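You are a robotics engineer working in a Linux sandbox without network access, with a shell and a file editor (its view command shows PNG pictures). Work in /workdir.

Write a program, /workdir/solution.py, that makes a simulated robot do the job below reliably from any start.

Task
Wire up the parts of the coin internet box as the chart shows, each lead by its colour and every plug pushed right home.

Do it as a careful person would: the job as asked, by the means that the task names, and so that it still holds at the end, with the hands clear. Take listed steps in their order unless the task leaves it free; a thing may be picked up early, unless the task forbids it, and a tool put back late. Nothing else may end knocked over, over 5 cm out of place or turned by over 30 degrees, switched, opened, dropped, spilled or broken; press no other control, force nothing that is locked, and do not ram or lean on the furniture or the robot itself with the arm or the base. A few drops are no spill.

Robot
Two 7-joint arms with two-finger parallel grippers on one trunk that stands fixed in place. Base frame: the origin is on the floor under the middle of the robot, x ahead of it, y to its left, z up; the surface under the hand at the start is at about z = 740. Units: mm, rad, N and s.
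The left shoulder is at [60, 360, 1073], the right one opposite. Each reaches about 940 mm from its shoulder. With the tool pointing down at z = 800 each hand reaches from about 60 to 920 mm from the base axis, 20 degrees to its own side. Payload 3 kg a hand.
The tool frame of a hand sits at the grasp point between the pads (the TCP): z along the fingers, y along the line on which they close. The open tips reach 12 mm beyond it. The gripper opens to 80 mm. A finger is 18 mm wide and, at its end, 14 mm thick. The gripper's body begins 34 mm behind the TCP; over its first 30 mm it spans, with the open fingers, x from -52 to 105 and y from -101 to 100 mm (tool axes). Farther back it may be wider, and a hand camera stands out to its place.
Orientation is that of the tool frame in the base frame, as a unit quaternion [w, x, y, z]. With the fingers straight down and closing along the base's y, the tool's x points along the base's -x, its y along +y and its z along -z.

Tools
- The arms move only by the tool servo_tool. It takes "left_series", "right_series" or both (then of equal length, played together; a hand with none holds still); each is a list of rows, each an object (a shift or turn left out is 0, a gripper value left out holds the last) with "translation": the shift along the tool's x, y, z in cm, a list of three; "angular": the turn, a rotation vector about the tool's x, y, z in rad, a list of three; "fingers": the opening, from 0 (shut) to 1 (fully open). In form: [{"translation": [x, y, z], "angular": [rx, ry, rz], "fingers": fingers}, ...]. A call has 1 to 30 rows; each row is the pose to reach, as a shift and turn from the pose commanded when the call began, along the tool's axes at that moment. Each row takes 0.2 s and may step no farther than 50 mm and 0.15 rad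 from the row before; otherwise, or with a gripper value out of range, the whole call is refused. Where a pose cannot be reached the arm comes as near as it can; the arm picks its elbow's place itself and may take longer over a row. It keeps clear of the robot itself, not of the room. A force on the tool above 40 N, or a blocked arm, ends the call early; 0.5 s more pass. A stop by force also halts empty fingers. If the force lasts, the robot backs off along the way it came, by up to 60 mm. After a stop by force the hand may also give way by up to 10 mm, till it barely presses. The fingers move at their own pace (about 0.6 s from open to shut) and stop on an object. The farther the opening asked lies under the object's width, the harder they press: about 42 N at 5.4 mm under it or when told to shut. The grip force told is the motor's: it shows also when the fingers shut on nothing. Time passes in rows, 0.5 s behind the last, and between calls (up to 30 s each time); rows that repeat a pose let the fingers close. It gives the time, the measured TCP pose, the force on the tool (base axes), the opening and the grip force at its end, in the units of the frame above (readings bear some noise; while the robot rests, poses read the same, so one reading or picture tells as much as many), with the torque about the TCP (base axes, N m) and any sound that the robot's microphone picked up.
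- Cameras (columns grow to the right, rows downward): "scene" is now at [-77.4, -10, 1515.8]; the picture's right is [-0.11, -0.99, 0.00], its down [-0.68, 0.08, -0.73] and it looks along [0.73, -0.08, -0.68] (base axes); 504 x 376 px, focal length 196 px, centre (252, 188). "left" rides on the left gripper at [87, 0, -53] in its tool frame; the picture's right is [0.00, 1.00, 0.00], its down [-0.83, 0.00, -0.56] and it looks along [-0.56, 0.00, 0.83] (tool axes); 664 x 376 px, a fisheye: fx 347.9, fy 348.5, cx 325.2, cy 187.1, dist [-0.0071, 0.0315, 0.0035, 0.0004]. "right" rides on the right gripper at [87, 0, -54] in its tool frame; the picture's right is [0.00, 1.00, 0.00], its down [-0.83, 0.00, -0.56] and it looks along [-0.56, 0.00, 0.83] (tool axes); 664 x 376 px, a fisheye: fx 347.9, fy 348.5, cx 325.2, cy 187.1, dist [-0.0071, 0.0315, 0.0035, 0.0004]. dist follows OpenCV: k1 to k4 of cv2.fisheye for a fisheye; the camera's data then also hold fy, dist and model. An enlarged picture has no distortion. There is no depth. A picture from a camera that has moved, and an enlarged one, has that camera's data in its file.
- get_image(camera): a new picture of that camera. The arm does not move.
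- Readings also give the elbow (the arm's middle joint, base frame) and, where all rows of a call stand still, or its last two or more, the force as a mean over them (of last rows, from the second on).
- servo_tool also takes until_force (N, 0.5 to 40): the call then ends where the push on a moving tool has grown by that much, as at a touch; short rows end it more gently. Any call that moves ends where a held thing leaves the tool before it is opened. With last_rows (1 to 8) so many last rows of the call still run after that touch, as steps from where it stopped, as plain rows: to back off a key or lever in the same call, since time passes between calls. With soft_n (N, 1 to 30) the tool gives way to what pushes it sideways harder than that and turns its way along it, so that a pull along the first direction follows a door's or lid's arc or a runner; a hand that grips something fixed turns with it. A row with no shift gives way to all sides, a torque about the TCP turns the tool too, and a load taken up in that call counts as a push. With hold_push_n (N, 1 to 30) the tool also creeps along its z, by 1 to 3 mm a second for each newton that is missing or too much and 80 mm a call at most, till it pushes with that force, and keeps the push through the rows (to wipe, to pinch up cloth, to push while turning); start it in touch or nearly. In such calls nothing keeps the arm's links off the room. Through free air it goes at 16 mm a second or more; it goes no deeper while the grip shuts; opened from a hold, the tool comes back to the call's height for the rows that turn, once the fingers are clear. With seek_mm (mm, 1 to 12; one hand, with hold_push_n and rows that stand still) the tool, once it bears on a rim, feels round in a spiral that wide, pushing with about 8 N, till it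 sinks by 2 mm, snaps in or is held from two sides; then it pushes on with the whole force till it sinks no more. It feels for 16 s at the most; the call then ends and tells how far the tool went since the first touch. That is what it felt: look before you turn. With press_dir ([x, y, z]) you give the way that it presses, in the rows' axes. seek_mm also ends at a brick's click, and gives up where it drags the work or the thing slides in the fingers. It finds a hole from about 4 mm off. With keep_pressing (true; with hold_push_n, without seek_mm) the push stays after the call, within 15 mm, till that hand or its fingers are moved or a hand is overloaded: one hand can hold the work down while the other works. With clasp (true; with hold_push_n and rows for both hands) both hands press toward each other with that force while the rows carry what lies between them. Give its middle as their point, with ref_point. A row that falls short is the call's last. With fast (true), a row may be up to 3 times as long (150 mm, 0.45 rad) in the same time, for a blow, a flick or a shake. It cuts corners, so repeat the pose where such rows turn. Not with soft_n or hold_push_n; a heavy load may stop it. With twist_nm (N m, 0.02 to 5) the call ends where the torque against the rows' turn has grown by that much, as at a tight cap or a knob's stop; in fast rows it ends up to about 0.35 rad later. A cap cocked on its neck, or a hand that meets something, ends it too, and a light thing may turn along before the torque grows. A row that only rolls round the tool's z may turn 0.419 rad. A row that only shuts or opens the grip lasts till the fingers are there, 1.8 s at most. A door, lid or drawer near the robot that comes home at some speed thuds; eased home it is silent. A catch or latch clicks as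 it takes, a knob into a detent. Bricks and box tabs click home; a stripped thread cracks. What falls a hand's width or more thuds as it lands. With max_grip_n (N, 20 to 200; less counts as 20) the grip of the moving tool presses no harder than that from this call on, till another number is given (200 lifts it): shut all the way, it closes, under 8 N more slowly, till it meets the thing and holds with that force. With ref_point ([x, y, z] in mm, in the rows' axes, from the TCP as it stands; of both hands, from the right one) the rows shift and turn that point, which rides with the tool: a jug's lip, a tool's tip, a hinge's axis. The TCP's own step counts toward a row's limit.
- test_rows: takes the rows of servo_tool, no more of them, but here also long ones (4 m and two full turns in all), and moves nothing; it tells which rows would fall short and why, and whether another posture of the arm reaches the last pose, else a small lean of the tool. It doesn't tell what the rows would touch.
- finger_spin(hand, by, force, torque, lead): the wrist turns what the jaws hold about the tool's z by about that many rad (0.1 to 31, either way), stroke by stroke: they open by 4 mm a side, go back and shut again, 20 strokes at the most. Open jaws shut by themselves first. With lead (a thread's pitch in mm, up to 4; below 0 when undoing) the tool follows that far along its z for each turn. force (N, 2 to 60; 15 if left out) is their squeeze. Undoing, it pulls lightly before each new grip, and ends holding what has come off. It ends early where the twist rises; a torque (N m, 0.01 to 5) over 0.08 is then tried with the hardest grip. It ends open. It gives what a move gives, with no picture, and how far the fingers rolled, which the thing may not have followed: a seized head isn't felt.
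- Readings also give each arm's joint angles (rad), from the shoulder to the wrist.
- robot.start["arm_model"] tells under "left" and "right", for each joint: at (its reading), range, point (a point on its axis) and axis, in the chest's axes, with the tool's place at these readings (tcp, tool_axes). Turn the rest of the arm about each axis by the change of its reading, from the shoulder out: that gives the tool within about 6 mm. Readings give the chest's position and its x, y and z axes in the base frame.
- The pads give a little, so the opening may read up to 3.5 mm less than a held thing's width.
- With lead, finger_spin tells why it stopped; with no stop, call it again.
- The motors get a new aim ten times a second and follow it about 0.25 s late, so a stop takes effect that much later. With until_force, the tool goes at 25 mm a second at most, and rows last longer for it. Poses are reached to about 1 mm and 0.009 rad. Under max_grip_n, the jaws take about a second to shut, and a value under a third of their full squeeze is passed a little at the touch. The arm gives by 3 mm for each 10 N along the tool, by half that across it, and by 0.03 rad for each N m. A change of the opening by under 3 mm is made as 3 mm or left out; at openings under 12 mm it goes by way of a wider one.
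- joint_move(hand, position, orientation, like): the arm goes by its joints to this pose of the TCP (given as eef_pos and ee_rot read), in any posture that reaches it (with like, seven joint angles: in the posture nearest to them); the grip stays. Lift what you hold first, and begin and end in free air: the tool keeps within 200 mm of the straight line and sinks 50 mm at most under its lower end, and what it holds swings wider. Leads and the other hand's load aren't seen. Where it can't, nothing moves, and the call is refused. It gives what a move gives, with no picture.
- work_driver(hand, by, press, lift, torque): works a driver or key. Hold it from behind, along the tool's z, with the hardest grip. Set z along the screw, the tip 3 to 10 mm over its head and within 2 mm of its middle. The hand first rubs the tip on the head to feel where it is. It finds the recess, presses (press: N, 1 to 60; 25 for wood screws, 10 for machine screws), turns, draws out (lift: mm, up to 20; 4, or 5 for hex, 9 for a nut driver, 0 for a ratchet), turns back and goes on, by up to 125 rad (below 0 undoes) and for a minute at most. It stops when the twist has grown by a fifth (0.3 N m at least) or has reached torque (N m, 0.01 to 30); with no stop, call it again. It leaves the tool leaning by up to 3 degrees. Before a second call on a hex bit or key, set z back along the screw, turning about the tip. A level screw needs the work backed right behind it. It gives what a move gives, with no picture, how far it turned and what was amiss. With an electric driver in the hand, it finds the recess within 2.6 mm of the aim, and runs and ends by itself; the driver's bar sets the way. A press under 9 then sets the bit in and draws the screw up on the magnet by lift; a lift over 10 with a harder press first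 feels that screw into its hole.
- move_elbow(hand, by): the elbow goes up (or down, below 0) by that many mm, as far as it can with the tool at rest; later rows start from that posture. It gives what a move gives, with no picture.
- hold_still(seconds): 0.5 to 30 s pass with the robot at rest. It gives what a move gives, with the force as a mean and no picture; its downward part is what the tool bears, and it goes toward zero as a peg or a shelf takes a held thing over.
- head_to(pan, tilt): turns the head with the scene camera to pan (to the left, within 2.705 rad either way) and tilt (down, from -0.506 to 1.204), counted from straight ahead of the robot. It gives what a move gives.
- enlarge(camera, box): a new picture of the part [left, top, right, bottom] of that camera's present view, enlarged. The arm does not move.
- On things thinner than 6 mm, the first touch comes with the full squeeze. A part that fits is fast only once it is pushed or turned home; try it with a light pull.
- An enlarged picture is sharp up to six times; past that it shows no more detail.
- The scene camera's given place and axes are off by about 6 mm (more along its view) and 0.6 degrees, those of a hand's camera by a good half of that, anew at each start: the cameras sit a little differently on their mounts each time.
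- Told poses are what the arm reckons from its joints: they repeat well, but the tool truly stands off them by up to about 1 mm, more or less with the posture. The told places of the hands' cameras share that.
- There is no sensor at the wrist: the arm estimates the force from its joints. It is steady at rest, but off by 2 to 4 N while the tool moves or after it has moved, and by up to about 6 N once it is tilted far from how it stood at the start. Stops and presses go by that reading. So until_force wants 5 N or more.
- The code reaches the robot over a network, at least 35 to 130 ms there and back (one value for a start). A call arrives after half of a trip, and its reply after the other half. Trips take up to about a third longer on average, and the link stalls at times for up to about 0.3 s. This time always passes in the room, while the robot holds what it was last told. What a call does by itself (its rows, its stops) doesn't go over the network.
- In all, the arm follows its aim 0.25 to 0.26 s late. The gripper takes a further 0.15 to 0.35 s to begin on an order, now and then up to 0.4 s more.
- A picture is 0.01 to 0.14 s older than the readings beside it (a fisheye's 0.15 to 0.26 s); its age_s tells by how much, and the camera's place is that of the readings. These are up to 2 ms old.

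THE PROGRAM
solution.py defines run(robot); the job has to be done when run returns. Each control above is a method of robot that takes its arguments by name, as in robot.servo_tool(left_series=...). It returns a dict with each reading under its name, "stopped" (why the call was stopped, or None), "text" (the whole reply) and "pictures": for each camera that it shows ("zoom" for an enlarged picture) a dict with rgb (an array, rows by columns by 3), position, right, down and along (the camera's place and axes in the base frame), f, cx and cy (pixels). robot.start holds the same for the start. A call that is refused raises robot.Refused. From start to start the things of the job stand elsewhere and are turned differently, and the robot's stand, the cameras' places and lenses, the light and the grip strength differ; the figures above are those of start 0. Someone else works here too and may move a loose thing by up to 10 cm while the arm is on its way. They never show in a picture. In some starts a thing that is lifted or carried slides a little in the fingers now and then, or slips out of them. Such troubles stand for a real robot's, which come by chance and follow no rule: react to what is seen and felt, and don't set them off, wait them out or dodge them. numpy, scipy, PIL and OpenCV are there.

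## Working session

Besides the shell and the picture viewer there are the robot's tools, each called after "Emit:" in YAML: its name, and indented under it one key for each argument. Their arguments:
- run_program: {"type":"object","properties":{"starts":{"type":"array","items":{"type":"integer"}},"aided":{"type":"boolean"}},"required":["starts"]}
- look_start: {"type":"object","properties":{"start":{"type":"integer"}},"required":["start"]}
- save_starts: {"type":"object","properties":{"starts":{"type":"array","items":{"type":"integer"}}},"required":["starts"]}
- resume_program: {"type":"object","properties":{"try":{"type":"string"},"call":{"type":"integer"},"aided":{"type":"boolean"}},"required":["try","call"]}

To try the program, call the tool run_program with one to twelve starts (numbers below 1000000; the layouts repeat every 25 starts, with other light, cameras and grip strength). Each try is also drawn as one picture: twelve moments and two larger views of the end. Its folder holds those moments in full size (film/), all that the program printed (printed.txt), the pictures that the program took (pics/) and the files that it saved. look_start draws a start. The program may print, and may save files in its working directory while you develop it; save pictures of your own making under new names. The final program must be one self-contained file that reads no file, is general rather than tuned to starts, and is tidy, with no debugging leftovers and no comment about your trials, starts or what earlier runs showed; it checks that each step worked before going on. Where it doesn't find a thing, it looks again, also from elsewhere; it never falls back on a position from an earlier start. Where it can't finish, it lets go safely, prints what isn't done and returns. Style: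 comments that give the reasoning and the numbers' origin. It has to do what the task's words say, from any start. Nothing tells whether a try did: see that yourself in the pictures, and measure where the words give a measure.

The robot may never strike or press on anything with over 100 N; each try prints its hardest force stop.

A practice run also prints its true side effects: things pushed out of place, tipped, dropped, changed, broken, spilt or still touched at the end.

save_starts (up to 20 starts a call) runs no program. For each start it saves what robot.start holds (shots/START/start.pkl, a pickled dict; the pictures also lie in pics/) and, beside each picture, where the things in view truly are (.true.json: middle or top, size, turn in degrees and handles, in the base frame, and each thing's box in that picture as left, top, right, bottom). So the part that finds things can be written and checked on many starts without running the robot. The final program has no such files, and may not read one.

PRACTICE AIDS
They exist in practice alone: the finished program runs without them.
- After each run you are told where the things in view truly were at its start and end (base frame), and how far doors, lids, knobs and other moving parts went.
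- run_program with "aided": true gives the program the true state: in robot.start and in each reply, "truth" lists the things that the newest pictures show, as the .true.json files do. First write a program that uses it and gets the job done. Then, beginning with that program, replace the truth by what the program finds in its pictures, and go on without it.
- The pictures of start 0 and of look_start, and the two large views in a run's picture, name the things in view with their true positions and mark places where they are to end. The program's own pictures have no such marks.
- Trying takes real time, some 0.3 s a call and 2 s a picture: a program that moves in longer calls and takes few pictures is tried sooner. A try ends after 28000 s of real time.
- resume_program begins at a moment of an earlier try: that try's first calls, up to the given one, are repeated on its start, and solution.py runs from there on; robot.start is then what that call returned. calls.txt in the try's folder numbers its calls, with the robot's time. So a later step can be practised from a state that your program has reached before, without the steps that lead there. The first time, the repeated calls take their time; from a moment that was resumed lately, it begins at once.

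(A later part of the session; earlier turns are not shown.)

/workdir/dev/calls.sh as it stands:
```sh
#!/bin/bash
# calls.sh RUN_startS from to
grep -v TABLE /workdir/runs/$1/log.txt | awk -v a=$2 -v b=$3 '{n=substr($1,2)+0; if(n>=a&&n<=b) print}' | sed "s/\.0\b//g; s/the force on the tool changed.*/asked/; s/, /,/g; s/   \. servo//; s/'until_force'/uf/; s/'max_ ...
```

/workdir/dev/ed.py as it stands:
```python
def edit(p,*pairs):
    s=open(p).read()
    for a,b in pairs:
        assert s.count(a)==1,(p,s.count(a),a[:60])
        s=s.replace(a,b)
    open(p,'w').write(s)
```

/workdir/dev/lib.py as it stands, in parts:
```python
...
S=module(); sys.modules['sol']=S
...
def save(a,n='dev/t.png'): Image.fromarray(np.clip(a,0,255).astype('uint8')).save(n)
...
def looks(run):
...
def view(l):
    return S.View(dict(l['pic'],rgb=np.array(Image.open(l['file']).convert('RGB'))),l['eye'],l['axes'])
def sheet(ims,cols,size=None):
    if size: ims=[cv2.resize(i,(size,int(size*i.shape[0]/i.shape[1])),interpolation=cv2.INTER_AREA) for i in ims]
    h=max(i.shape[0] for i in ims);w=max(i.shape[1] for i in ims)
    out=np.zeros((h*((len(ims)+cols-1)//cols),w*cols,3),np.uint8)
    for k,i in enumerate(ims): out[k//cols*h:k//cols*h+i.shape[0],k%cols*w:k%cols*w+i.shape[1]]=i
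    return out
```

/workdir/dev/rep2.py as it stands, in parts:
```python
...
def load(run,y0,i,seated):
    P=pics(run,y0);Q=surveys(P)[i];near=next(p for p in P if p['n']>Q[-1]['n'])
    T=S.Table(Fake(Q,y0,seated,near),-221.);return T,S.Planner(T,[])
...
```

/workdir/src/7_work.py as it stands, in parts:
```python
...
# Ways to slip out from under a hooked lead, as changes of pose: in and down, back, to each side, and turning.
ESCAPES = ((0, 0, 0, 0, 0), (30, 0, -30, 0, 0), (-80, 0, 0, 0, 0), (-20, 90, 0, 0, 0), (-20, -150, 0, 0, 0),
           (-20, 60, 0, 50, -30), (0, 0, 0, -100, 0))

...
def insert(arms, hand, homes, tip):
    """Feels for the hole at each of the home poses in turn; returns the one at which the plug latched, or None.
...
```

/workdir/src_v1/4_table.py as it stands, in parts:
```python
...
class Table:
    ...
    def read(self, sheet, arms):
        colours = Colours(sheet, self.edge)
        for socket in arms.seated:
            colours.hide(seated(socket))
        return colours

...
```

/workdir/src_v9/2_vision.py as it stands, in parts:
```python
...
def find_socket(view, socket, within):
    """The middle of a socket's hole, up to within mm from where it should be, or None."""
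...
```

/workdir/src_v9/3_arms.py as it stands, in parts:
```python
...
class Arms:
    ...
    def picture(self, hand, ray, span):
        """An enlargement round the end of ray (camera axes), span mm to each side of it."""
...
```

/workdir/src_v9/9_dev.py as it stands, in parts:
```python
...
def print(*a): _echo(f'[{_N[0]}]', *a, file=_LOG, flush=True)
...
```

Emit:
resume_program:
  try: "045_start305"
  call: 678

```text
start 305: the program ran to its end; ended at 1617 s after 12 calls; force stops 1, the hardest at 56 N; side effects: none; picture: runs/046_start305/film.png
truly, at the start (base frame, mm): blue lead middle [727.0, 55.0, 744.0]; blue plug middle [767.0, 206.0, 746.0], turned 6.0 degrees; blue plug middle [619.0, -68.0, 746.0], turned 132.0 degrees; yellow lead middle [748.0, -134.0, 743.0]; yellow plug middle [735.0, 162.0, 746.0], turned 8.0 degrees; yellow plug middle [750.0, -431.0, 746.0], turned -180.0 degrees; white lead middle [733.0, -150.0, 744.0]; white plug middle [772.0, 0.0, 747.0], turned -18.0 degrees; white plug middle [693.0, -300.0, 746.0], turned 164.0 degrees; red lead middle [645.0, -216.0, 743.0]; red plug middle [656.0, -61.0, 746.0], turned -5.0 degrees; red plug middle [633.0, -372.0, 746.0], turned 175.0 degrees; grey lead middle [725.0, 214.0, 746.0]; grey plug middle [690.0, 54.0, 746.0], turned 180.0 degrees
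truly, at the end (base frame, mm): blue lead middle [702.0, 132.0, 762.0]; blue plug middle [777.0, 61.0, 783.0], turned -91.0 degrees; yellow lead middle [673.0, -174.0, 760.0]; yellow plug middle [777.0, 9.0, 783.0], turned -91.0 degrees; yellow plug middle [777.0, -380.0, 783.0], turned -89.0 degrees; white lead middle [694.0, -219.0, 780.0]; white plug middle [702.0, -234.0, 754.0], turned -79.0 degrees; white plug middle [774.0, -149.0, 783.0], turned -85.0 degrees; red lead middle [693.0, -253.0, 794.0]; red plug middle [775.0, -203.0, 784.0], turned -89.0 degrees; red plug middle [775.0, -320.0, 784.0], turned -92.0 degrees; grey lead middle [728.0, 221.0, 760.0]; grey plug middle [778.0, 113.0, 783.0], turned -90.0 degrees
```

```bash
cd /workdir && dev/calls.sh 046_start305 0 99 150; ls runs/046_start305 runs/046_start305/pics
```

```text
[1] r 3 {uf: 12} [-127.5,-324.6,126] F [4,-1.2,-7.1] o 79.6 row 1 : F asked
[1] Setback: stopped in row 1 : asked
[2] r 1 {uf: 12} [-128.8,-322.2,87.2] F [-0.9,0.9,0.5] o 25.9 
[3] r 3 {uf: 12} [-126.3,-324.1,108.9] F [4,-0.3,-5.1] o 11.2 row 1 : F asked
[3] Setback: stopped in row 1 : asked
[4] r 2 {uf: 12} [-99,-322.8,56.7] F [-0.3,0.9,2.2] o 11.2 
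[5] r 2 {uf: 12} [-108.3,-322.9,81.3] F [0.2,-0.5,-1.4] o 11.2 
[6] r 3 {uf: 12} [-108.8,-322.8,216.1] F [-0.5,0.4,-0.5] o 11.2 
[6] Not plugged in: TIMER 5V
[6] real 2357
runs/046_start305:
calls.txt
film
film.png
log.pkl
log.txt
pics
printed.txt
solution.py

runs/046_start305/pics:
737_left.json
737_left.png
738_right.json
738_right.png
739_right.json
739_right.png
740_scene.json
740_scene.png
747_right.json
747_right.png
748_scene.json
748_scene.png
```

```bash
cd /workdir && python3 -c "
from PIL import Image
a=[Image.open(f'runs/046_start305/pics/{n}_right.png') for n in (739,747)]
m=Image.new('RGB',(a[0].width*2,a[0].height));[m.paste(x,(i*x.width,0)) for i,x in enumerate(a)];m.save('dev/t.png')"
```

```text
(no output)
```

View /workdir/dev/t.png

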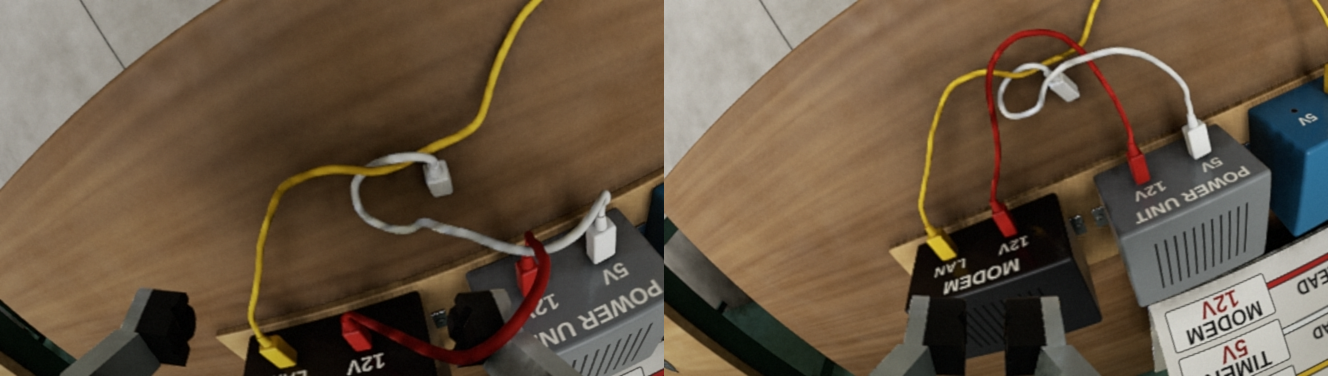

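```bash
cd /workdir && python3 - <<'EOF'
import sys; sys.path.insert(0,'dev')
from ed import edit
edit('src/7_work.py',('''ESCAPES = ((0, 0, 0, 0, 0), (30, 0, -30, 0, 0), (-80, 0, 0, 0, 0), (-20, 90, 0, 0, 0), (-20, -150, 0, 0, 0),
''','''ESCAPES = ((25, 0, -25, 0, 0), (-35, 0, 0, 0, 0), (-70, 0, 0, 0, 0), (-20, 90, 0, 0, 0), (-20, -150, 0, 0, 0),
'''))
EOF
for s in 321 291; do grep -n "did not latch" runs/045_start$s/log.txt; done; dev/steps.sh 045_start321 | grep -B1 -A3 "did not latch"; dev/calls.sh 045_start346 22 31;  dev/calls.sh 045_start280 232 243; dev/calls.sh 045_start291 385 397
```

```text
191:[219] Setback: the white plug did not latch in TIMER 5V
310:[358] Setback: the red plug did not latch in MODEM 12V
322:[404] Setback: the white plug did not latch in TIMER 5V
425:[538] Setback: the white plug did not latch in TIMER 5V
[168] plug in white right [-59,-310] -30 pose [-68,-306,18,-6,31] o 40 c 2.6 TIMER 5V
[219] Setback: the white plug did not latch in TIMER 5V
[236] fetch grey left [-102,14] -109 pose [-103,14,23,-19,25] o 64 c -3.4 [-144,48,23,22,25]
[254] PLANNED fetch blue left [-158,-52] -88 pose [-159,-51,23,0,25] o 64 c -2 [-112,12,23,22,25]
[254] Setback: from near by,the blue lead can't be gripped as planned
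--
[335] plug in red right [-182,-186] -103 pose [-181,-182,19,-91,25] o 34 c 2.3 MODEM 12V
[358] Setback: the red plug did not latch in MODEM 12V
[372] plug in yellow right [-162,-406] -81 pose [-163,-403,17,-81,25] o 31 c 0 MODEM LAN
[397] plug in blue left [-161,-59] -84 pose [-161,-55,19,-84,25] o 31 c 2 TIMER ANT
[422] plug in yellow right [-172,86] 82 pose [-173,82,17,82,25] o 31 c 0 TIMER NET
[22] l 8 [-230.7,495.9,400.1] F [1.2,-2.1,0.5] o 80.1 
[23] r 14 [-69.5,61.3,232.5] F [-0.7,-0.9,-0.9] o 80.1 
[24] STEP fetch blue right [-36,62] -83 pose [-36,61,23,7,25] o 64 c -9.7 [-168,-264,23,22,25]
[26] r 6 [-136.3,60.9,214.7] F [-0.5,-1.3,0.2] o 64.1 
[27] r 6 [-35.4,61.4,38.9] F [0,-1.5,0.3] o 64.1 
[28] r 8 {uf: 7} [-35.6,61.4,23.5] F [0.1,-2.2,0.4] o 64.1 
[29] r 1 {mg: 20} [-34.8,61.9,26.1] F [-0.4,-1,-0.1] o 27.2 row 1 : F passed its limit at 40 N (the readings are from
[30] r 1 {mg: 20} [-35.2,61.8,26.2] F [-0.6,-0.9,-1.1] o 26.9 
[31] r 15 {uf: 12} [-167.8,-264.9,31.7] F [1,-0.6,1.2] o 26.9 
[232] l 10 [-69.7,399.1,232.7] F [-0.9,-1.2,1.1] o 80.2 
[233] STEP fetch blue left [-86,400] 114 pose [-87,400,23,24,25] o 64 c -3.2 [-120,360,23,-22,25]
[235] l 9 [-137.1,399.5,214.8] F [0,-0.5,1.5] o 63.8 
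[236] l 6 [-86.4,399.9,38.2] F [-0.9,0.2,0.9] o 63.8 
[237] l 8 {uf: 7} [-86.4,399.7,23.6] F [-1.5,-2.3,0.7] o 63.8 
[238] l 1 {mg: 20} [-86.8,399.9,25.1] F [-0.3,-0.5,2.5] o 27 
[239] l 10 {uf: 12} [-120.1,360.1,32.4] F [0.6,0.4,-0.3] o 27 
[240] l 5 {uf: 7} [-120.2,360.4,24.9] F [-1,0.1,1.4] o 27 
[241] l 1 {mg: 200} [-120.3,360.9,24.7] F [-0.6,-0.3,1] o 52.8 row 1 : F passed its limit at 40 N (the readings are from 
[242] l 1 {mg: 200} [-120.3,360.3,24.8] F [-2.5,-1,-1.5] o 63.8 
[243] l 4 {uf: 12} [-130.2,360.6,79.9] F [-0.2,-1.5,-2.2] o 63.8 
[385] r 8 {uf: 7} [-168.5,52.9,17.4] F [0.2,0.4,1.7] o 33.8 
[386] r 1 {mg: 20} [-168.5,52.9,17.4] F [0.2,0.4,1.7] o 11.5 
[387] r 1 {mg: 200} [-168.5,52.9,17.5] F [0.2,0.4,1.8] o 11.5 
[388] r 19 {uf: 12} [-36.1,-78,38.8] F [-2.3,3.4,-0.2] o 11.2 
[389] r 4 {uf: 12} [-36.1,-78.1,38.9] F [-1.8,3.5,0.2] o 11.2 
[390] hole [ 1.6 -2.2] home -18.3 hold [ 1.2 0. 12.1] droop 0
[391] r 2 [-35.9,-76.2,52.6] F [-1.4,2.1,-0.6] o 11.2 
[392] r 18 {uf: 9} [-26,-76.5,51.9] F [-1.2,4.7,-0.8] o 11.2 row 10 : F asked
[393] r 24 {uf: 18} [-24.1,-76.3,52.5] F [-5.8,3.9,-0.3] o 11.2 row 13 : F asked
[394] r 30 {uf: 27} [-13.2,-76.1,52.6] F [-3.4,4.8,-1.3] o 11.5 row 29 : F passed its limit at 40 N (the readings are fro
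[395] r 23 {uf: 33} [-13.1,-76.2,52.7] F [-6.9,3.6,-1.2] o 11.2 row 23 : F asked
[396] r 12 {uf: 35} [-34.9,-76,52.7] F [-0.5,1.5,-1.5] o 11.5 
[397] r 4 {uf: 12} [-35.4,-78.1,39] F [-1.1,3.6,0.6] o 11.5 
```

```bash
cd /workdir && dev/calls.sh 045_start321 169 219 120 | cut -c1-110; dev/calls.sh 045_start291 379 384; dev/calls.sh 045_start291 398 404
```

```text
[170] r 9 [-137.5,-305.5,214.8] F [0.3,-0.6,-0.4] o 40 
[171] r 6 [-67.8,-306.5,32.7] F [0.5,-0.4,0.4] o 40 
[172] r 8 {uf: 7} [-67.7,-305.3,18.1] F [-1.7,-1,0.4] o 40 
[173] r 1 {mg: 20} [-67.7,-305.4,18.2] F [-1.8,-0.7,0.2] o 11 
[174] r 1 {mg: 200} [-67.7,-305.4,18.2] F [-1.5,-0.6,0.2] o 11 
[175] r 15 {uf: 12} [-41.5,-77.6,39.1] F [-0.3,-1.8,-0.7] o 11 
[176] r 4 {uf: 12} [-41.4,-77.9,39.1] F [-0.3,-1.6,-1] o 11 
[177] hole [ 0.3 -1.4] home -23.5 hold [-1.9 -0. 14.8] droop 0
[178] r 1 [-41.7,-78.6,53] F [0.5,-0.5,-2.1] o 10.8 
[179] text: clock: 451.1 left_eef_pos: [558.3,430,1139.4] left_ee_rot: [-0.173,0,0.985,-0.001] left_contact_fo
[179] r 18 {uf: 9} [-36.1,-78,52.8] F [-5.9,-0.5,-1.6] o 11 
[180] r 4 {uf: 18} [-35.8,-78.1,53] F [-4.7,-0.1,-4.3] o 10.8 
[181] r 14 {uf: 35} [-62.1,-78.6,54.9] F [-0.4,0.4,-0.5] o 10.8 
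[182] r 1 [-41.5,-77.5,55.2] F [0.5,-1.3,0.5] o 10.8 
[183] text: clock: 458.5 left_eef_pos: [558.3,430.1,1139.3] left_ee_rot: [-0.173,0,0.985,-0.001] left_contact_
[183] r 18 {uf: 9} [-38.1,-77.8,54.6] F [-2.6,-1.1,0.4] o 10.8 
[184] r 4 {uf: 18} [-36.8,-78.1,54.6] F [-2.3,-1,0.3] o 10.8 
[185] r 14 {uf: 35} [-62.8,-78.4,54.1] F [-0.3,0,-0.8] o 10.8 
[186] r 1 [-41.2,-77,58.5] F [-1.7,-1.4,-2] o 10.8 
[187] text: clock: 465.9 left_eef_pos: [558.3,430,1139.4] left_ee_rot: [-0.173,0,0.985,-0.001] left_contact_fo
[187] r 18 {uf: 9} [-38.1,-77.6,56.4] F [-5.4,-1.3,-4] o 10.8 
[188] r 4 {uf: 18} [-36.6,-77.7,56.5] F [-5.3,1.2,-2.2] o 10.8 
[189] r 14 {uf: 35} [-61,-78.7,57.7] F [-0.5,0,-0.5] o 10.8 
[190] r 1 [-41.8,-76.9,50.9] F [-0.8,0,-2.4] o 10.8 
[191] text: clock: 473.4 left_eef_pos: [558.2,430,1139.4] left_ee_rot: [-0.173,0,0.985,-0.001] left_contact_fo
[191] r 18 {uf: 9} [-39,-78,50.3] F [-7.4,-0.8,0.7] o 10.8 
[192] r 4 {uf: 18} [-39,-78.1,50.8] F [-8.7,-0.2,-2.2] o 10.8 
[193] r 14 {uf: 35} [-62.9,-77.9,51.8] F [-0.5,-1,-1.5] o 10.8 
[194] r 1 [-41.7,-77.1,54.3] F [0.4,-1.5,-0.7] o 10.8 
[195] text: clock: 480.9 left_eef_pos: [558.2,430.1,1139.4] left_ee_rot: [-0.173,0,0.985,-0.001] left_contact_
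[195] r 18 {uf: 9} [-38.8,-77.7,53.7] F [-3.3,0.2,1.1] o 10.8 row 7 : F asked
[196] text: clock: 483.1 left_eef_pos: [558.2,430.1,1139.4] left_ee_rot: [-0.173,0,0.985,-0.001] left_contact_
[196] r 30 {uf: 18} [-35.8,-78.2,54.2] F [-5.8,0.9,-0.5] o 10.8 
[197] r 6 {uf: 27} [-34.9,-78,54.2] F [-4.7,0.1,-1.8] o 10.8 
[198] r 5 {uf: 33} [-34.7,-78.1,56.1] F [-8.6,1.2,-3] o 10.8 
[199] r 17 {uf: 35} [-63,-78.9,56.3] F [-0.1,-0.6,-0.6] o 10.8 
[200] r 4 {uf: 12} [-41.6,-78.1,38.4] F [-1.4,0.4,-0.2] o 10.8 
[201] hole [ 0.3 -0.9] home -23.5 hold [-1.9 -0. 14.8] droop 0
[202] r 1 [-41.5,-78,53.3] F [-0.4,-0.7,-1.6] o 10.8 
[203] text: clock: 495.5 left_eef_pos: [558.2,430.1,1139.4] left_ee_rot: [-0.173,0,0.985,-0.001] left_contact_
[203] r 18 {uf: 9} [-36.3,-77.9,54.5] F [-3.4,1,1.3] o 10.8 
[204] r 4 {uf: 18} [-35.8,-77.7,54.6] F [-5.4,-0.3,0.5] o 10.8 
[205] r 14 {uf: 35} [-61.4,-78.5,54.4] F [0.1,-2.1,-0.6] o 10.8 
[206] r 1 [-42,-77.3,56.6] F [-0.4,-1.9,0.4] o 10.8 
[207] text: clock: 503.3 left_eef_pos: [558.3,430,1139.4] left_ee_rot: [-0.173,0,0.985,-0.001] left_contact_fo
[207] r 18 {uf: 9} [-37,-77.8,56.2] F [-2.9,-1,-1] o 10.8 
[208] r 4 {uf: 18} [-35.8,-77.9,56] F [-6.9,-0.1,-1.2] o 10.8 
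[209] r 14 {uf: 35} [-60.9,-78.1,56.3] F [-0.7,-1.2,-0.3] o 10.8 
[210] r 1 [-41.2,-78.2,50.7] F [-0.5,-0.5,0.1] o 10.8 
[211] text: clock: 510.7 left_eef_pos: [558.2,430,1139.5] left_ee_rot: [-0.173,0,0.985,-0.001] left_contact_fo
[211] r 18 {uf: 9} [-38.7,-78.3,50.3] F [-7.4,-1.8,0.7] o 10.8 
[212] r 4 {uf: 18} [-38.6,-78.2,50.8] F [-8.8,-1.3,-1.5] o 10.8 
[213] r 14 {uf: 35} [-62.7,-78,52.4] F [-1.1,-0.6,-1.5] o 10.8 
[214] r 1 [-42.4,-77.6,53.5] F [-0.1,-0.3,-2.1] o 10.8 
[215] text: clock: 518.2 left_eef_pos: [558.3,430,1139.4] left_ee_rot: [-0.173,0,0.985,-0.001] left_contact_fo
[215] r 18 {uf: 9} [-38.5,-78.2,53.7] F [-3.8,-0.9,2.6] o 10.8 row 7 : F asked
[216] text: clock: 520.4 left_eef_pos: [558.2,430,1139.4] left_ee_rot: [-0.173,0,0.985,-0.001] left_contact_fo
[216] r 30 {uf: 18} [-35.6,-78,54.6] F [-6.3,-1.9,0.8] o 10.8 
[217] r 6 {uf: 27} [-34.8,-78,54.3] F [-5.6,-2.6,-0.8] o 10.8 
[218] r 5 {uf: 33} [-34.4,-77.8,55] F [-9.1,-1.7,-1.9] o 10.8 
[219] r 16 {uf: 35} [-63.2,-78.6,55.7] F [-0.7,0,-1] o 10.8 
[219] Setback: the white plug did not latch in TIMER 5V
[379] l 7 [-229.8,444.7,400.5] F [0,0.3,0.4] o 79.9 
[380] r 14 [-166.5,52.4,235.6] F [-0.6,-0.1,0.4] o 79.9 
[381] STEP plug in white right [-168,56] 93 pose [-168,53,17,81,25] o 34 c 0.5 TIMER 5V
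[383] r 14 [-203.5,52.3,215.8] F [1,3.1,1.7] o 33.8 
[384] r 6 [-167.4,52.3,32.3] F [-2.6,1.2,-0.6] o 33.8 
[398] hole [ 1.6 -0.6] home -18.3 hold [ 1.2 0. 12.1] droop 0
[399] r 2 [-35.6,-77,54.2] F [-2.4,3,-1] o 11.5 
[400] r 18 {uf: 9} [-17,-76.6,53.6] F [-3.1,2.5,0.1] o 11.2 row 17 : F asked
[401] r 12 {uf: 18} [-15.4,-76.2,53.8] F [-3.4,1.6,-0.3] o 11.2 row 12 : F asked
[402] r 20 {uf: 27} [-13,-76.2,53.4] F [-24.2,-0.3,2.7] o 11.5 
[403] r 5 {uf: 33} [-13,-76.2,53.4] F [-29.9,-1,3.9] o 11.5 
[404] r 16 {uf: 35} [-35.8,-77.1,53.7] F [0.3,3.1,-0.4] o 11.2 
[404] Setback: the white plug did not latch in TIMER 5V
```

```bash
cd /workdir && cat dev/mosaic.py | head -30; python3 - <<'EOF'
import pickle
for r in ('045_start321','045_start291'):
    L=pickle.load(open(f'runs/{r}/log.pkl','rb'));print([l['n'] for l in L if l['span']==26])
EOF
```

```text
from lib import *
# mosaic.py RUN n1 n2 ... : the survey nearest before each call number, rectified
def mosaic(L,n):
    Q=[l for l in L if l['span']==185 and l['n']<=n and l['eye'][2]>430][-4:]
    out=None
    for l in Q:
        sh=S.Sheet(view(l),np.array([-105,-90,6.]),(0,-1,0),(-1,0,0),(1060,290),0.8)
        w=np.where(sh.seen,1/(1+np.abs(sh.points[...,1]-l['target'][1])),0)
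        if out is None: out,W=sh.rgb.copy(),w
        else: out[w>W]=sh.rgb[w>W];W=np.maximum(W,w)
    out=np.clip(out*120/np.median(out[...,0]),0,255).astype('uint8');cv2.putText(out,f'{Q[0]["run"]} {Q[-1]["n"]}',(5,350),0,.7,(255,255,0),2);return out
if __name__=='__main__':
    ims=[]
    for a in sys.argv[1:]:
        if 'start' in a: L=looks(a)
        else: ims.append(mosaic(L,int(a)))
    save(sheet(ims,1 if len(ims)<4 else 2,None if len(ims)<4 else 900))
[71, 127, 152, 177, 201, 289, 314, 344, 352, 381, 406, 431, 492]
[105, 130, 175, 201, 278, 365, 390, 398, 493, 524, 532, 566, 633]
```

```bash
cd /workdir && cat dev/lib.py | head -40; cat > /tmp/v.py <<'EOF'
import sys; sys.path.insert(0,'dev')
from lib import *
ims=[]
for r,ns in (('045_start321',(177,201)),('045_start291',(390,398,524,532))):
    L=looks(r)
    for n in ns:
        l=[l for l in L if l['n']==n][0]; v=view(l); ims.append(v.picture['rgb'] if hasattr(v,'picture') else v.rgb)
save(sheet(ims,3,450))
EOF
python3 /tmp/v.py
```

```text
import sys,glob,types,pickle,time,numpy as np,cv2
from PIL import Image
def module():
    m=types.ModuleType('sol'); exec(compile(''.join(open(f).read() for f in sorted(glob.glob('/workdir/src/[1-8]_*.py'))),'/workdir/solution.py','exec'),m.__dict__); return m
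S=module(); sys.modules['sol']=S
def q2R(q): return S.Rotation.from_quat([*q[1:],q[0]]).as_matrix()
def save(a,n='dev/t.png'): Image.fromarray(np.clip(a,0,255).astype('uint8')).save(n)
import os,re
import json
def looks(run):
    L=pickle.load(open(f'runs/{run}/log.pkl','rb'))
    F=sorted(glob.glob(f'runs/{run}/pics/*_zoom.png'),key=lambda f:int(os.path.basename(f).split('_')[0]));k=0
    for l in L:
        k0=k
        while k<len(F):
            j=json.load(open(F[k][:-4]+'.json'));k+=1
            if abs(j['f']-l['pic']['f'])<0.2 and abs(j['cx']-l['pic']['cx'])<0.2 and abs(j['cy']-l['pic']['cy'])<0.2: l['file']=F[k-1];break
        else: k=k0
        l['run']=run
    return [l for l in L if 'file' in l]
def truth_plugs(l):
    out=[]
    for t in l['truth'] or []:
        if t['name'].endswith('plug'): out.append((t['name'].split()[0],np.array(t['centre'])-(790,round((l['origin'][1]+15)/50)*50-15,740),S.wrapped(t['yaw']+90),t['tilt'],t))
    return out
def view(l):
    return S.View(dict(l['pic'],rgb=np.array(Image.open(l['file']).convert('RGB'))),l['eye'],l['axes'])
def sheet(ims,cols,size=None):
    if size: ims=[cv2.resize(i,(size,int(size*i.shape[0]/i.shape[1])),interpolation=cv2.INTER_AREA) for i in ims]
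    h=max(i.shape[0] for i in ims);w=max(i.shape[1] for i in ims)
    out=np.zeros((h*((len(ims)+cols-1)//cols),w*cols,3),np.uint8)
    for k,i in enumerate(ims): out[k//cols*h:k//cols*h+i.shape[0],k%cols*w:k%cols*w+i.shape[1]]=i
    return out
```

View /workdir/dev/t.png

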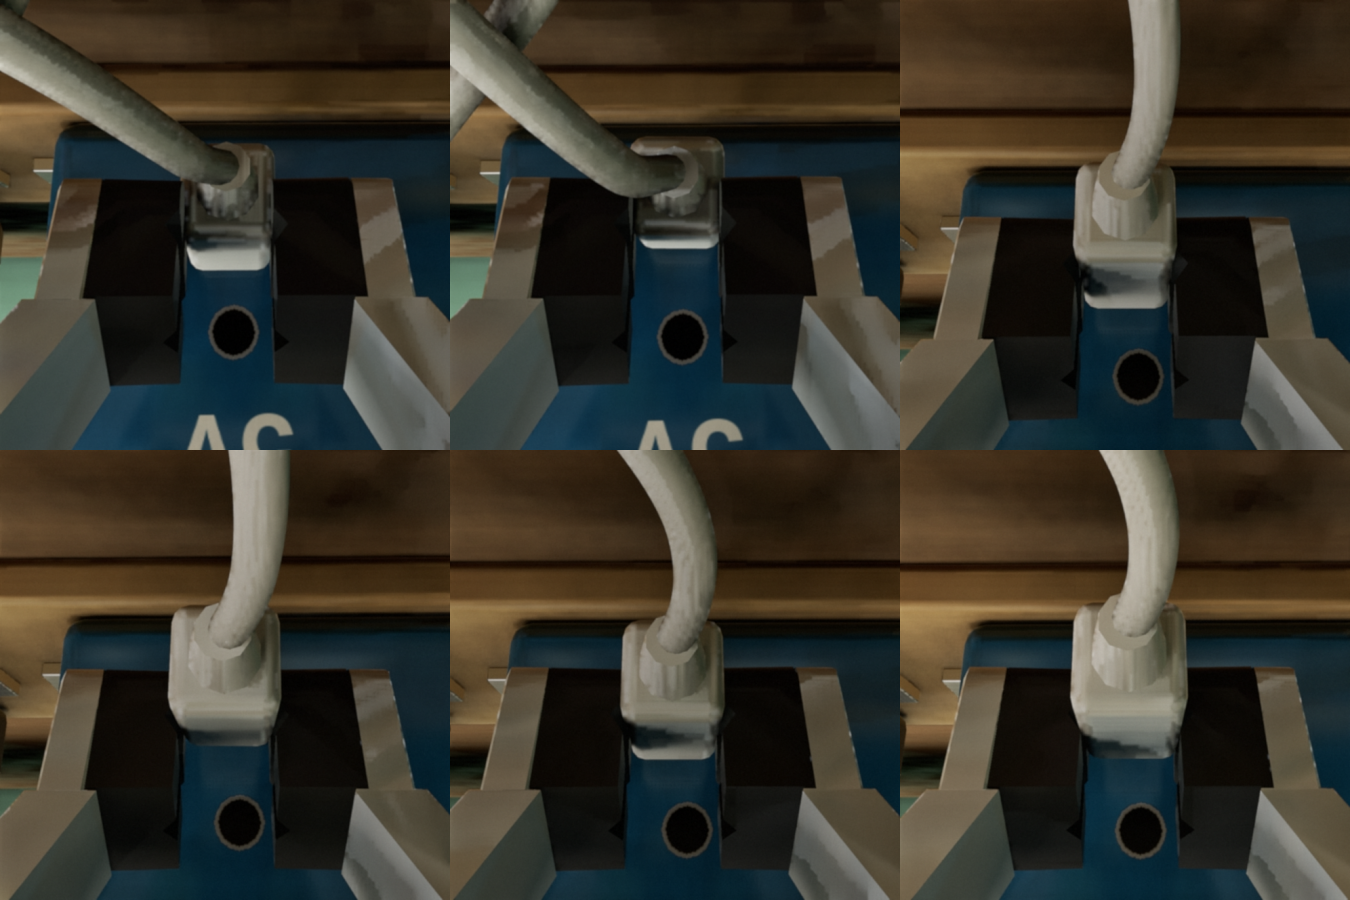

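```bash
cd /workdir && cat > /tmp/s.py <<'EOF'
import re,glob,collections
rows=[]
for f in sorted(glob.glob('runs/0[34]*_start*/log.txt')):
    run=f.split('/')[1]
    if run[:3] not in('033','034','035','036','039','045'): continue
    L=open(f).read().split('\n');step=None
    for i,l in enumerate(L):
        if 'STEP' in l: step=l;first=True
        if '] hole' in l and step and first:
            first=False
            m=re.search(r'hole \[\s*(\S+)\s+(\S+?)\s*\] home (\S+) hold \[\s*(\S+)\s+\S+\s+(\S+?)\s*\] droop (\S+)',l)
            pushes=0;res='no'
            for k in L[i+1:]:
                if "'until_force': 9" in k: pushes+=1
                if 'snap' in k: res='snap';break
                if 'STEP' in k or 'Setback' in k: break
            sock=' '.join(step.split()[-2:]); pitch=re.search(r'pose \[.*?, (\S+)\]',step).group(1)
            rows.append((run,l.split(']')[0][1:],sock,pitch,[float(x) for x in m.groups()],pushes,res))
print(len(rows),collections.Counter(r[0][:3] for r in rows))
c=collections.defaultdict(collections.Counter)
for r in rows: c[r[2]][(r[6],min(r[5],3))]+=1
for k,v in c.items(): print(k,dict(v))
for r in rows:
    if r[6]=='no' or r[5]>1: print(*r)
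EOF
python3 /tmp/s.py
```

```text
217 Counter({'045': 112, '039': 102, '034': 1, '035': 1, '036': 1})
TIMER NET {('snap', 1): 22, ('snap', 2): 2, ('snap', 3): 1}
TIMER ANT {('no', 3): 1, ('snap', 1): 23}
ANTENNA LAN {('snap', 1): 20, ('snap', 2): 3, ('no', 3): 1}
TIMER COIN {('snap', 1): 24}
UNIT 5V {('snap', 1): 22, ('snap', 2): 1}
MODEM 12V {('snap', 1): 24, ('no', 2): 1}
TIMER 5V {('snap', 1): 19, ('snap', 2): 3, ('no', 2): 2, ('no', 3): 1}
UNIT 12V {('snap', 1): 22, ('snap', 2): 2}
MODEM LAN {('snap', 1): 23}
035_start237 96 TIMER ANT 25.0 [-0.2, -3.1, -18.7, 1.0, 11.6, 3.7] 4 no
039_start250 296 TIMER NET 25.0 [0.3, 4.4, -18.3, 1.0, 11.6, 0.0] 2 snap
039_start262 101 UNIT 12V 25.0 [0.5, -4.2, -20.3, 2.1, 13.9, 12.0] 2 snap
039_start272 394 TIMER NET 25.0 [0.2, -0.2, -18.2, 1.9, 13.4, 0.0] 3 snap
039_start274 136 TIMER 5V 25.0 [-0.1, 3.8, -18.2, 1.3, 12.1, 0.0] 2 snap
045_start279 343 ANTENNA LAN 31.0 [-0.5, -6.2, -24.4, -2.6, 14.7, 3.6] 2 snap
045_start280 279 UNIT 5V 25.0 [0.0, -1.6, -18.3, 2.1, 13.9, 0.0] 2 snap
045_start280 619 ANTENNA LAN 31.0 [0.7, 3.4, -24.0, -2.5, 14.6, 0.0] 2 snap
045_start287 101 UNIT 12V 25.0 [-0.2, -4.7, -20.3, 2.1, 13.9, 12.0] 2 snap
045_start291 390 TIMER 5V 25.0 [1.6, -2.2, -18.3, 1.2, 12.1, 0.0] 2 no
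045_start291 524 TIMER 5V 25.0 [1.5, -2.1, -18.3, 1.2, 12.1, 0.0] 2 no
045_start321 71 ANTENNA LAN 31.0 [0.0, -6.9, -24.5, -1.5, 16.3, 4.2] 2 snap
045_start321 177 TIMER 5V 31.0 [0.3, -1.4, -23.5, -1.9, 14.8, 0.0] 9 no
045_start321 314 TIMER 5V 28.0 [0.4, -2.4, -21.2, -0.6, 13.5, 0.0] 2 snap
045_start321 344 MODEM 12V 25.0 [0.2, 3.8, -18.3, 2.1, 13.9, 0.0] 2 no
045_start346 72 ANTENNA LAN 31.0 [0.3, -5.5, -24.0, -1.5, 16.3, 0.0] 4 no
045_start346 284 TIMER 5V 25.0 [0.0, 4.1, -18.3, 1.2, 12.1, 0.0] 2 snap
045_start346 385 TIMER NET 25.0 [0.0, 4.2, -18.3, 1.0, 11.6, 0.0] 2 snap
```

```bash
cd /workdir && grep -E "hole|snap|STEP plug" runs/045_start291/log.txt | sed 's/\.0\b//g; s/   \. servo//; s/ t [0-9.]* J.*//; s/ pose.* c [-0-9.]*//' | cut -c1-110; dev/calls.sh 045_start291 518 531;  dev/calls.sh 045_start291 556 572
```

```text
[96] STEP plug in red right [-112, -515] -82 MODEM 12V
[105] hole [1.8 0.8] home -18.3 hold [ 1.2 -0.  12.1] droop 0
[108]  r 17 {'until_force': 18} [-15.3, -353.4, 55.4] F [-3.8, 4.5, 0.5] o 11.2 snap row 17 (right hand): F as
[121] STEP plug in yellow right [-158, -465] -90 MODEM LAN
[130] hole [0.  1.2] home -18.3 hold [ 1.  -0.  11.6] droop 0
[135]  r 30 {'until_force': 33} [-14.6, -413.9, 54.1] F [-7.9, 5, -0.6] o 14 snap row 30 (right hand): F asked
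[166] STEP plug in grey left [-111, 80] -84 TIMER COIN
[175] hole [-1.4 -0.3] home -18.3 hold [ 2.1 -0.  13.9] droop 0
[179]  l 30 {'until_force': 27} [-18.6, 76.2, 56.6] F [-0.5, -0.1, 1.9] o 11.2 snap row 24 (left hand): F aske
[192] STEP plug in blue left [-118, 354] 83 ANTENNA LAN
[201] hole [-1.6 -0.1] home -24.1 hold [-2.6 -0.  14.7] droop 0
[204]  l 18 {'until_force': 18} [-21.8, 178, 54.5] F [-1.8, 0.1, 0.3] o 14 snap row 18 (left hand): F asked
[269] STEP plug in blue left [-103, -72] -69 TIMER ANT
[278] hole [ 0.  -0.5] home -18.3 hold [ 1.   0.  11.6] droop 0
[281]  l 19 {'until_force': 18} [-18, 24.9, 53.8] F [-1.9, -2, 3.9] o 14.4 snap row 17 (left hand): F asked
[356] STEP plug in red right [-143, -236] 75 POWER UNIT 12V
[365] hole [ 1.8 -0.8] home -18.3 hold [ 2.1  0.  13.9] droop 0
[368]  r 18 {'until_force': 18} [-17.8, -236, 55.3] F [-2.4, 1.6, -2.2] o 11.2 snap row 16 (right hand): F ask
[381] STEP plug in white right [-168, 56] 93 TIMER 5V
[390] hole [ 1.6 -2.2] home -18.3 hold [ 1.2  0.  12.1] droop 0
[398] hole [ 1.6 -0.6] home -18.3 hold [ 1.2  0.  12.1] droop 0
[484] STEP plug in white right [-169, -349] -75 POWER UNIT 5V
[493] hole [1.2 0.5] home -18.3 hold [ 2.1 -0.  13.9] droop 0
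[497]  r 30 {'until_force': 27} [-16.4, -180.2, 56.7] F [-5, 2, -0.8] o 16.2 snap row 26 (right hand): F asked
[515] STEP plug in white right [-176, 30] 101 TIMER 5V
[524] hole [ 1.5 -2.1] home -18.3 hold [ 1.2 -0.  12.1] droop 0
[532] hole [ 1.6 -1.9] home -18.3 hold [ 1.2 -0.  12.1] droop 0
[557] STEP plug in white right [-174, 20] 97 TIMER 5V
[566] hole [ 1.4 -1.7] home -18.2 hold [ 1.3  0.  12.1] droop 0
[570]  r 30 {'until_force': 27} [-18.8, -76.6, 52.7] F [-5.2, 1.7, -0.5] o 11.2 snap row 25 (right hand): F as
[624] STEP plug in yellow right [-138, -196] 35 TIMER NET
[633] hole [0.  0.7] home -18.3 hold [ 1.  -0.  11.6] droop 0
[637]  r 30 {'until_force': 27} [-18.1, -24.5, 53.8] F [-2.9, 2.6, -0.5] o 14 snap row 26 (right hand): F aske
[518] r 6 [-174,26.3,31.7] F [-0.4,0.8,0.7] o 27.7 
[519] r 8 {uf: 7} [-174.4,25.8,17.6] F [-0.2,2.2,1.3] o 27.7 
[520] r 1 {mg: 20} [-174.1,26.1,17.4] F [-0.5,0.7,1.7] o 11.2 
[521] r 1 {mg: 200} [-174.1,26.1,17.4] F [-0.4,0.8,1.6] o 11.2 
[522] r 21 {uf: 12} [-36.4,-77.7,38.9] F [-2,3.7,-1.2] o 11.2 
[523] r 4 {uf: 12} [-36.3,-78.5,38.6] F [-1.6,4.1,-1.1] o 11.2 
[524] hole [ 1.5 -2.1] home -18.3 hold [ 1.2 -0. 12.1] droop 0
[525] r 2 [-35.8,-76.5,52.7] F [-3.1,1.3,-2.4] o 11.2 
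[526] r 18 {uf: 9} [-25,-76.5,52.5] F [0.1,2.2,-1.4] o 11.2 row 11 : F asked
[527] r 23 {uf: 18} [-24.1,-76.2,52.6] F [-1.6,2,-0.3] o 11.2 row 11 : F asked
[528] r 30 {uf: 27} [-13,-76.5,50.9] F [-22.7,-0.7,-0.4] o 11.5 
[529] r 5 {uf: 33} [-12.7,-76.5,51] F [-28.9,-1.8,1.4] o 11.2 
[530] r 16 {uf: 35} [-36.2,-76.5,52.6] F [-1.4,3.1,-2.5] o 11.2 
[531] r 4 {uf: 12} [-36.4,-77.7,38.5] F [-1.1,3.3,-1.1] o 11.2 
[556] r 12 [-143.8,17.1,232.2] F [-1.1,1,1.9] o 79.6 
[557] STEP plug in white right [-174,20] 97 pose [-175,16,17,73,25] o 40 c 4 TIMER 5V
[559] r 14 [-210.1,16.3,215.5] F [-0.2,1.6,-1.2] o 40.7 
[560] r 6 [-175.2,16.3,32.9] F [-1.5,3.5,0.9] o 40.7 
[561] r 8 {uf: 7} [-174.9,16.1,17] F [-1.4,3.8,1.6] o 40.7 
[562] r 1 {mg: 20} [-174.9,16.9,17.2] F [-0.9,2.1,-1] o 11.5 
[563] r 1 {mg: 200} [-174.9,16.9,17.2] F [-1,2.1,-0.7] o 11.2 
[564] r 18 {uf: 12} [-35.7,-77.4,37.6] F [-2.4,2.2,-2.2] o 11.2 
[565] r 4 {uf: 12} [-36,-77.3,39] F [-2.6,1.1,-3.5] o 11.2 
[566] hole [ 1.4 -1.7] home -18.2 hold [ 1.3 0. 12.1] droop 0
[567] r 2 [-35.8,-76.1,52.6] F [-2.3,1.9,-2.6] o 11.2 
[568] r 18 {uf: 9} [-25,-76.4,52.9] F [-2.8,2.9,-1.2] o 11.2 row 11 : F asked
[569] r 23 {uf: 18} [-23.3,-76.1,53.2] F [-3.9,3,-0.9] o 11.2 row 12 : F asked
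[570] r 30 {uf: 27} [-18.8,-76.6,52.7] F [-5.2,1.7,-0.5] o 11.2 snap row 25 : F asked
[571] r 30 {uf: 27} [-18.8,-76.8,52.6] F [-7.1,1.8,1.3] o 11.2 row 18 : F asked
[572] r 2 [-19,-76.5,52.5] F [-2.3,2.3,-1.5] o 11.2 
```

```bash
cd /workdir && grep -n "def find_socket" -A42 src/2_vision.py; cat > /tmp/v.py <<'EOF'
import sys; sys.path.insert(0,'dev')
from lib import *
import collections
c=collections.Counter();ims=[]
for d in sorted(glob.glob('runs/045_*')):
    r=d.split('/')[1];out=[]
    for l in looks(r):
        if l['span']!=26: continue
        s=min(S.SOCKETS,key=lambda s:abs(s.y-l['target'][1]));v=view(l)
        h=S.find_socket(v,s,(3,3));c[s.name,h is None]+=1
        out.append(f"{l['hand'][0]}{'--' if h is None else round(h[1]-s.y,1)}")
        if h is None and len(ims)<6: ims.append(v.picture['rgb'])
    print(r,*out)
print([(k[0],v) for k,v in c.items() if k[1]])
if ims: save(sheet(ims,3,400))
EOF
python3 /tmp/v.py
```

```text
103:def find_socket(view, socket, within):
104-    """The middle of a socket's hole, up to within mm from where it should be, or None."""
105-    size = np.array([16, 12]) + 2 * np.array(within)
106-    sheet = Sheet(view, np.array([0, socket.y, SOCKET_Z]), (0, 1, 0), (0, 0, 1), size, 0.1)
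107-    up, across = np.abs(np.mgrid[-60:61, -80:81] * 0.1)
108-    hole = np.array(socket.kind.hole) / 2
109-    out = np.hypot(across, up) - hole[0] if len(hole) == 1 else np.maximum(across - hole[0], up - hole[1])
110-    # Every hole is dark inside a thin bright rim, whatever the colour of its box.
111-    rim, inside = (out > 0) & (out < 0.7), (out < -0.1) & (out > -1.5)
112-    point, answer = sheet.best_place(np.log(sheet.rgb.mean(2) + 12), rim / rim.sum() - inside / inside.sum())
113-    return point if answer > 0.5 and sheet.seen.mean() > 0.9 else None
114-
115-
116-def find_rear_edge(view, plug):
117-    """How much higher than thought the back of a held plug is, going by its bottom edge."""
118-    kind = plug.kind
119-    edge = plug.place - (HALF_BODY - 0.3, 0, kind.height / 2 - 0.8)
120-    sheet = Sheet(view, edge + (0, 0, 3), (0, 1, 0), (0, 0, 1), (kind.width - 2.6, 20), 0.1)
121-    # A strip down each side, clear of the cone; the cable hangs over one of them at most.
122-    strips = np.stack([sheet.rgb[:, :14].mean(1), sheet.rgb[:, -14:].mean(1)]) + 2
123-    light = np.linalg.norm(strips, axis=2, keepdims=True)
124-    colour = np.concatenate([strips / light / 0.18, np.log(light) / 1.2], 2)
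125-    off = colour - np.median(colour[:, 140:170], 1, keepdims=True)  # 7 to 10 up is always the back
126-    own = np.exp(-(off ** 2).sum(2)).mean(0)
127-    step = np.convolve(own, np.r_[np.ones(12), -np.ones(12)], "valid")
128-    return sheet.points[step[:135].argmax() + 12, 0, 2] - edge[2]
129-
130-
131-def find_front_edge(view, plug, socket, rear):
132-    """How much higher than thought the front of a held plug is, going by its top edge.
133-
134-    The edge shows between the pads against the bare face of the box, under the socket.
135-    If the plug's back hides it, the plug was picked up with its nose on the table.
136-    """
137-    edge = plug.place + (HALF_BODY - 0.5, 0, plug.kind.height / 2)
138-    sheet = Sheet(view, edge, (0, 1, 0), (0, 0, 1), (5, 16), 0.1)
139-    colour = np.log(sheet.rgb.mean(1) + 10)
140-    change, rises = np.linalg.norm(colour[6:] - colour[:-6], axis=1), sheet.points[3:-3, 0, 2] - edge[2]
141-
142-    def seen_at(point):
143-        return sheet.origin[2] + sheet.pixels(point)[1] * sheet.step - edge[2]
144-
145-    back = seen_at(plug.place + (0.5 - HALF_BODY, 0, plug.kind.height / 2 + rear))
045_start276 r0.1 r0.2 r0.5 r0.4 r0.3 r0.5 l-0.2 l0.0 l0.4
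045_start279 l-0.4 r0.4 r0.6 r0.7 r0.5 r0.2 r-0.4 l-0.5 l--
045_start280 l0.5 r-- r-- r-- r-- l-0.3 r-- l0.7 r-0.3
045_start286 r0.1 l0.9 r-- l-- r-0.2 r-- l0.9 r0.1 r0.2
045_start287 r-0.4 r-0.2 r-0.2 r-0.2 l-0.1 l-0.2 l0.0 r-0.1 r-0.4 r-0.3
045_start291 r1.8 r-- l-1.4 l-1.6 l-- r1.8 r1.6 r1.6 r1.2 r1.5 r1.6 r1.4 r--
045_start296 r-- l0.0 r-- l0.3 r-- r-- l0.6 r-- r--
045_start299 l0.4 l0.2 l0.4 r-- r-- r-- r-0.4 r-- r--
045_start305 l0.5 l-0.1 r-- l0.0 r-- r-- r-- r--
045_start321 l0.0 r0.4 r0.2 r0.3 r0.3 l0.4 r0.4 r0.2 r0.4 r0.3 l0.4 r0.3 r0.3
045_start330 r0.3 r0.2 r0.3 r0.2 l-0.1 l-- l-- r-0.1 r0.0
045_start346 l0.3 l0.3 l0.1 r-- r-- r-- l-0.2 l-- r-- r-- r--
[('TIMER ANT', 5), ('POWER UNIT 5V', 5), ('POWER UNIT 12V', 4), ('MODEM 12V', 5), ('MODEM LAN', 7), ('TIMER NET', 7), ('TIMER 5V', 3), ('TIMER COIN', 1)]
```

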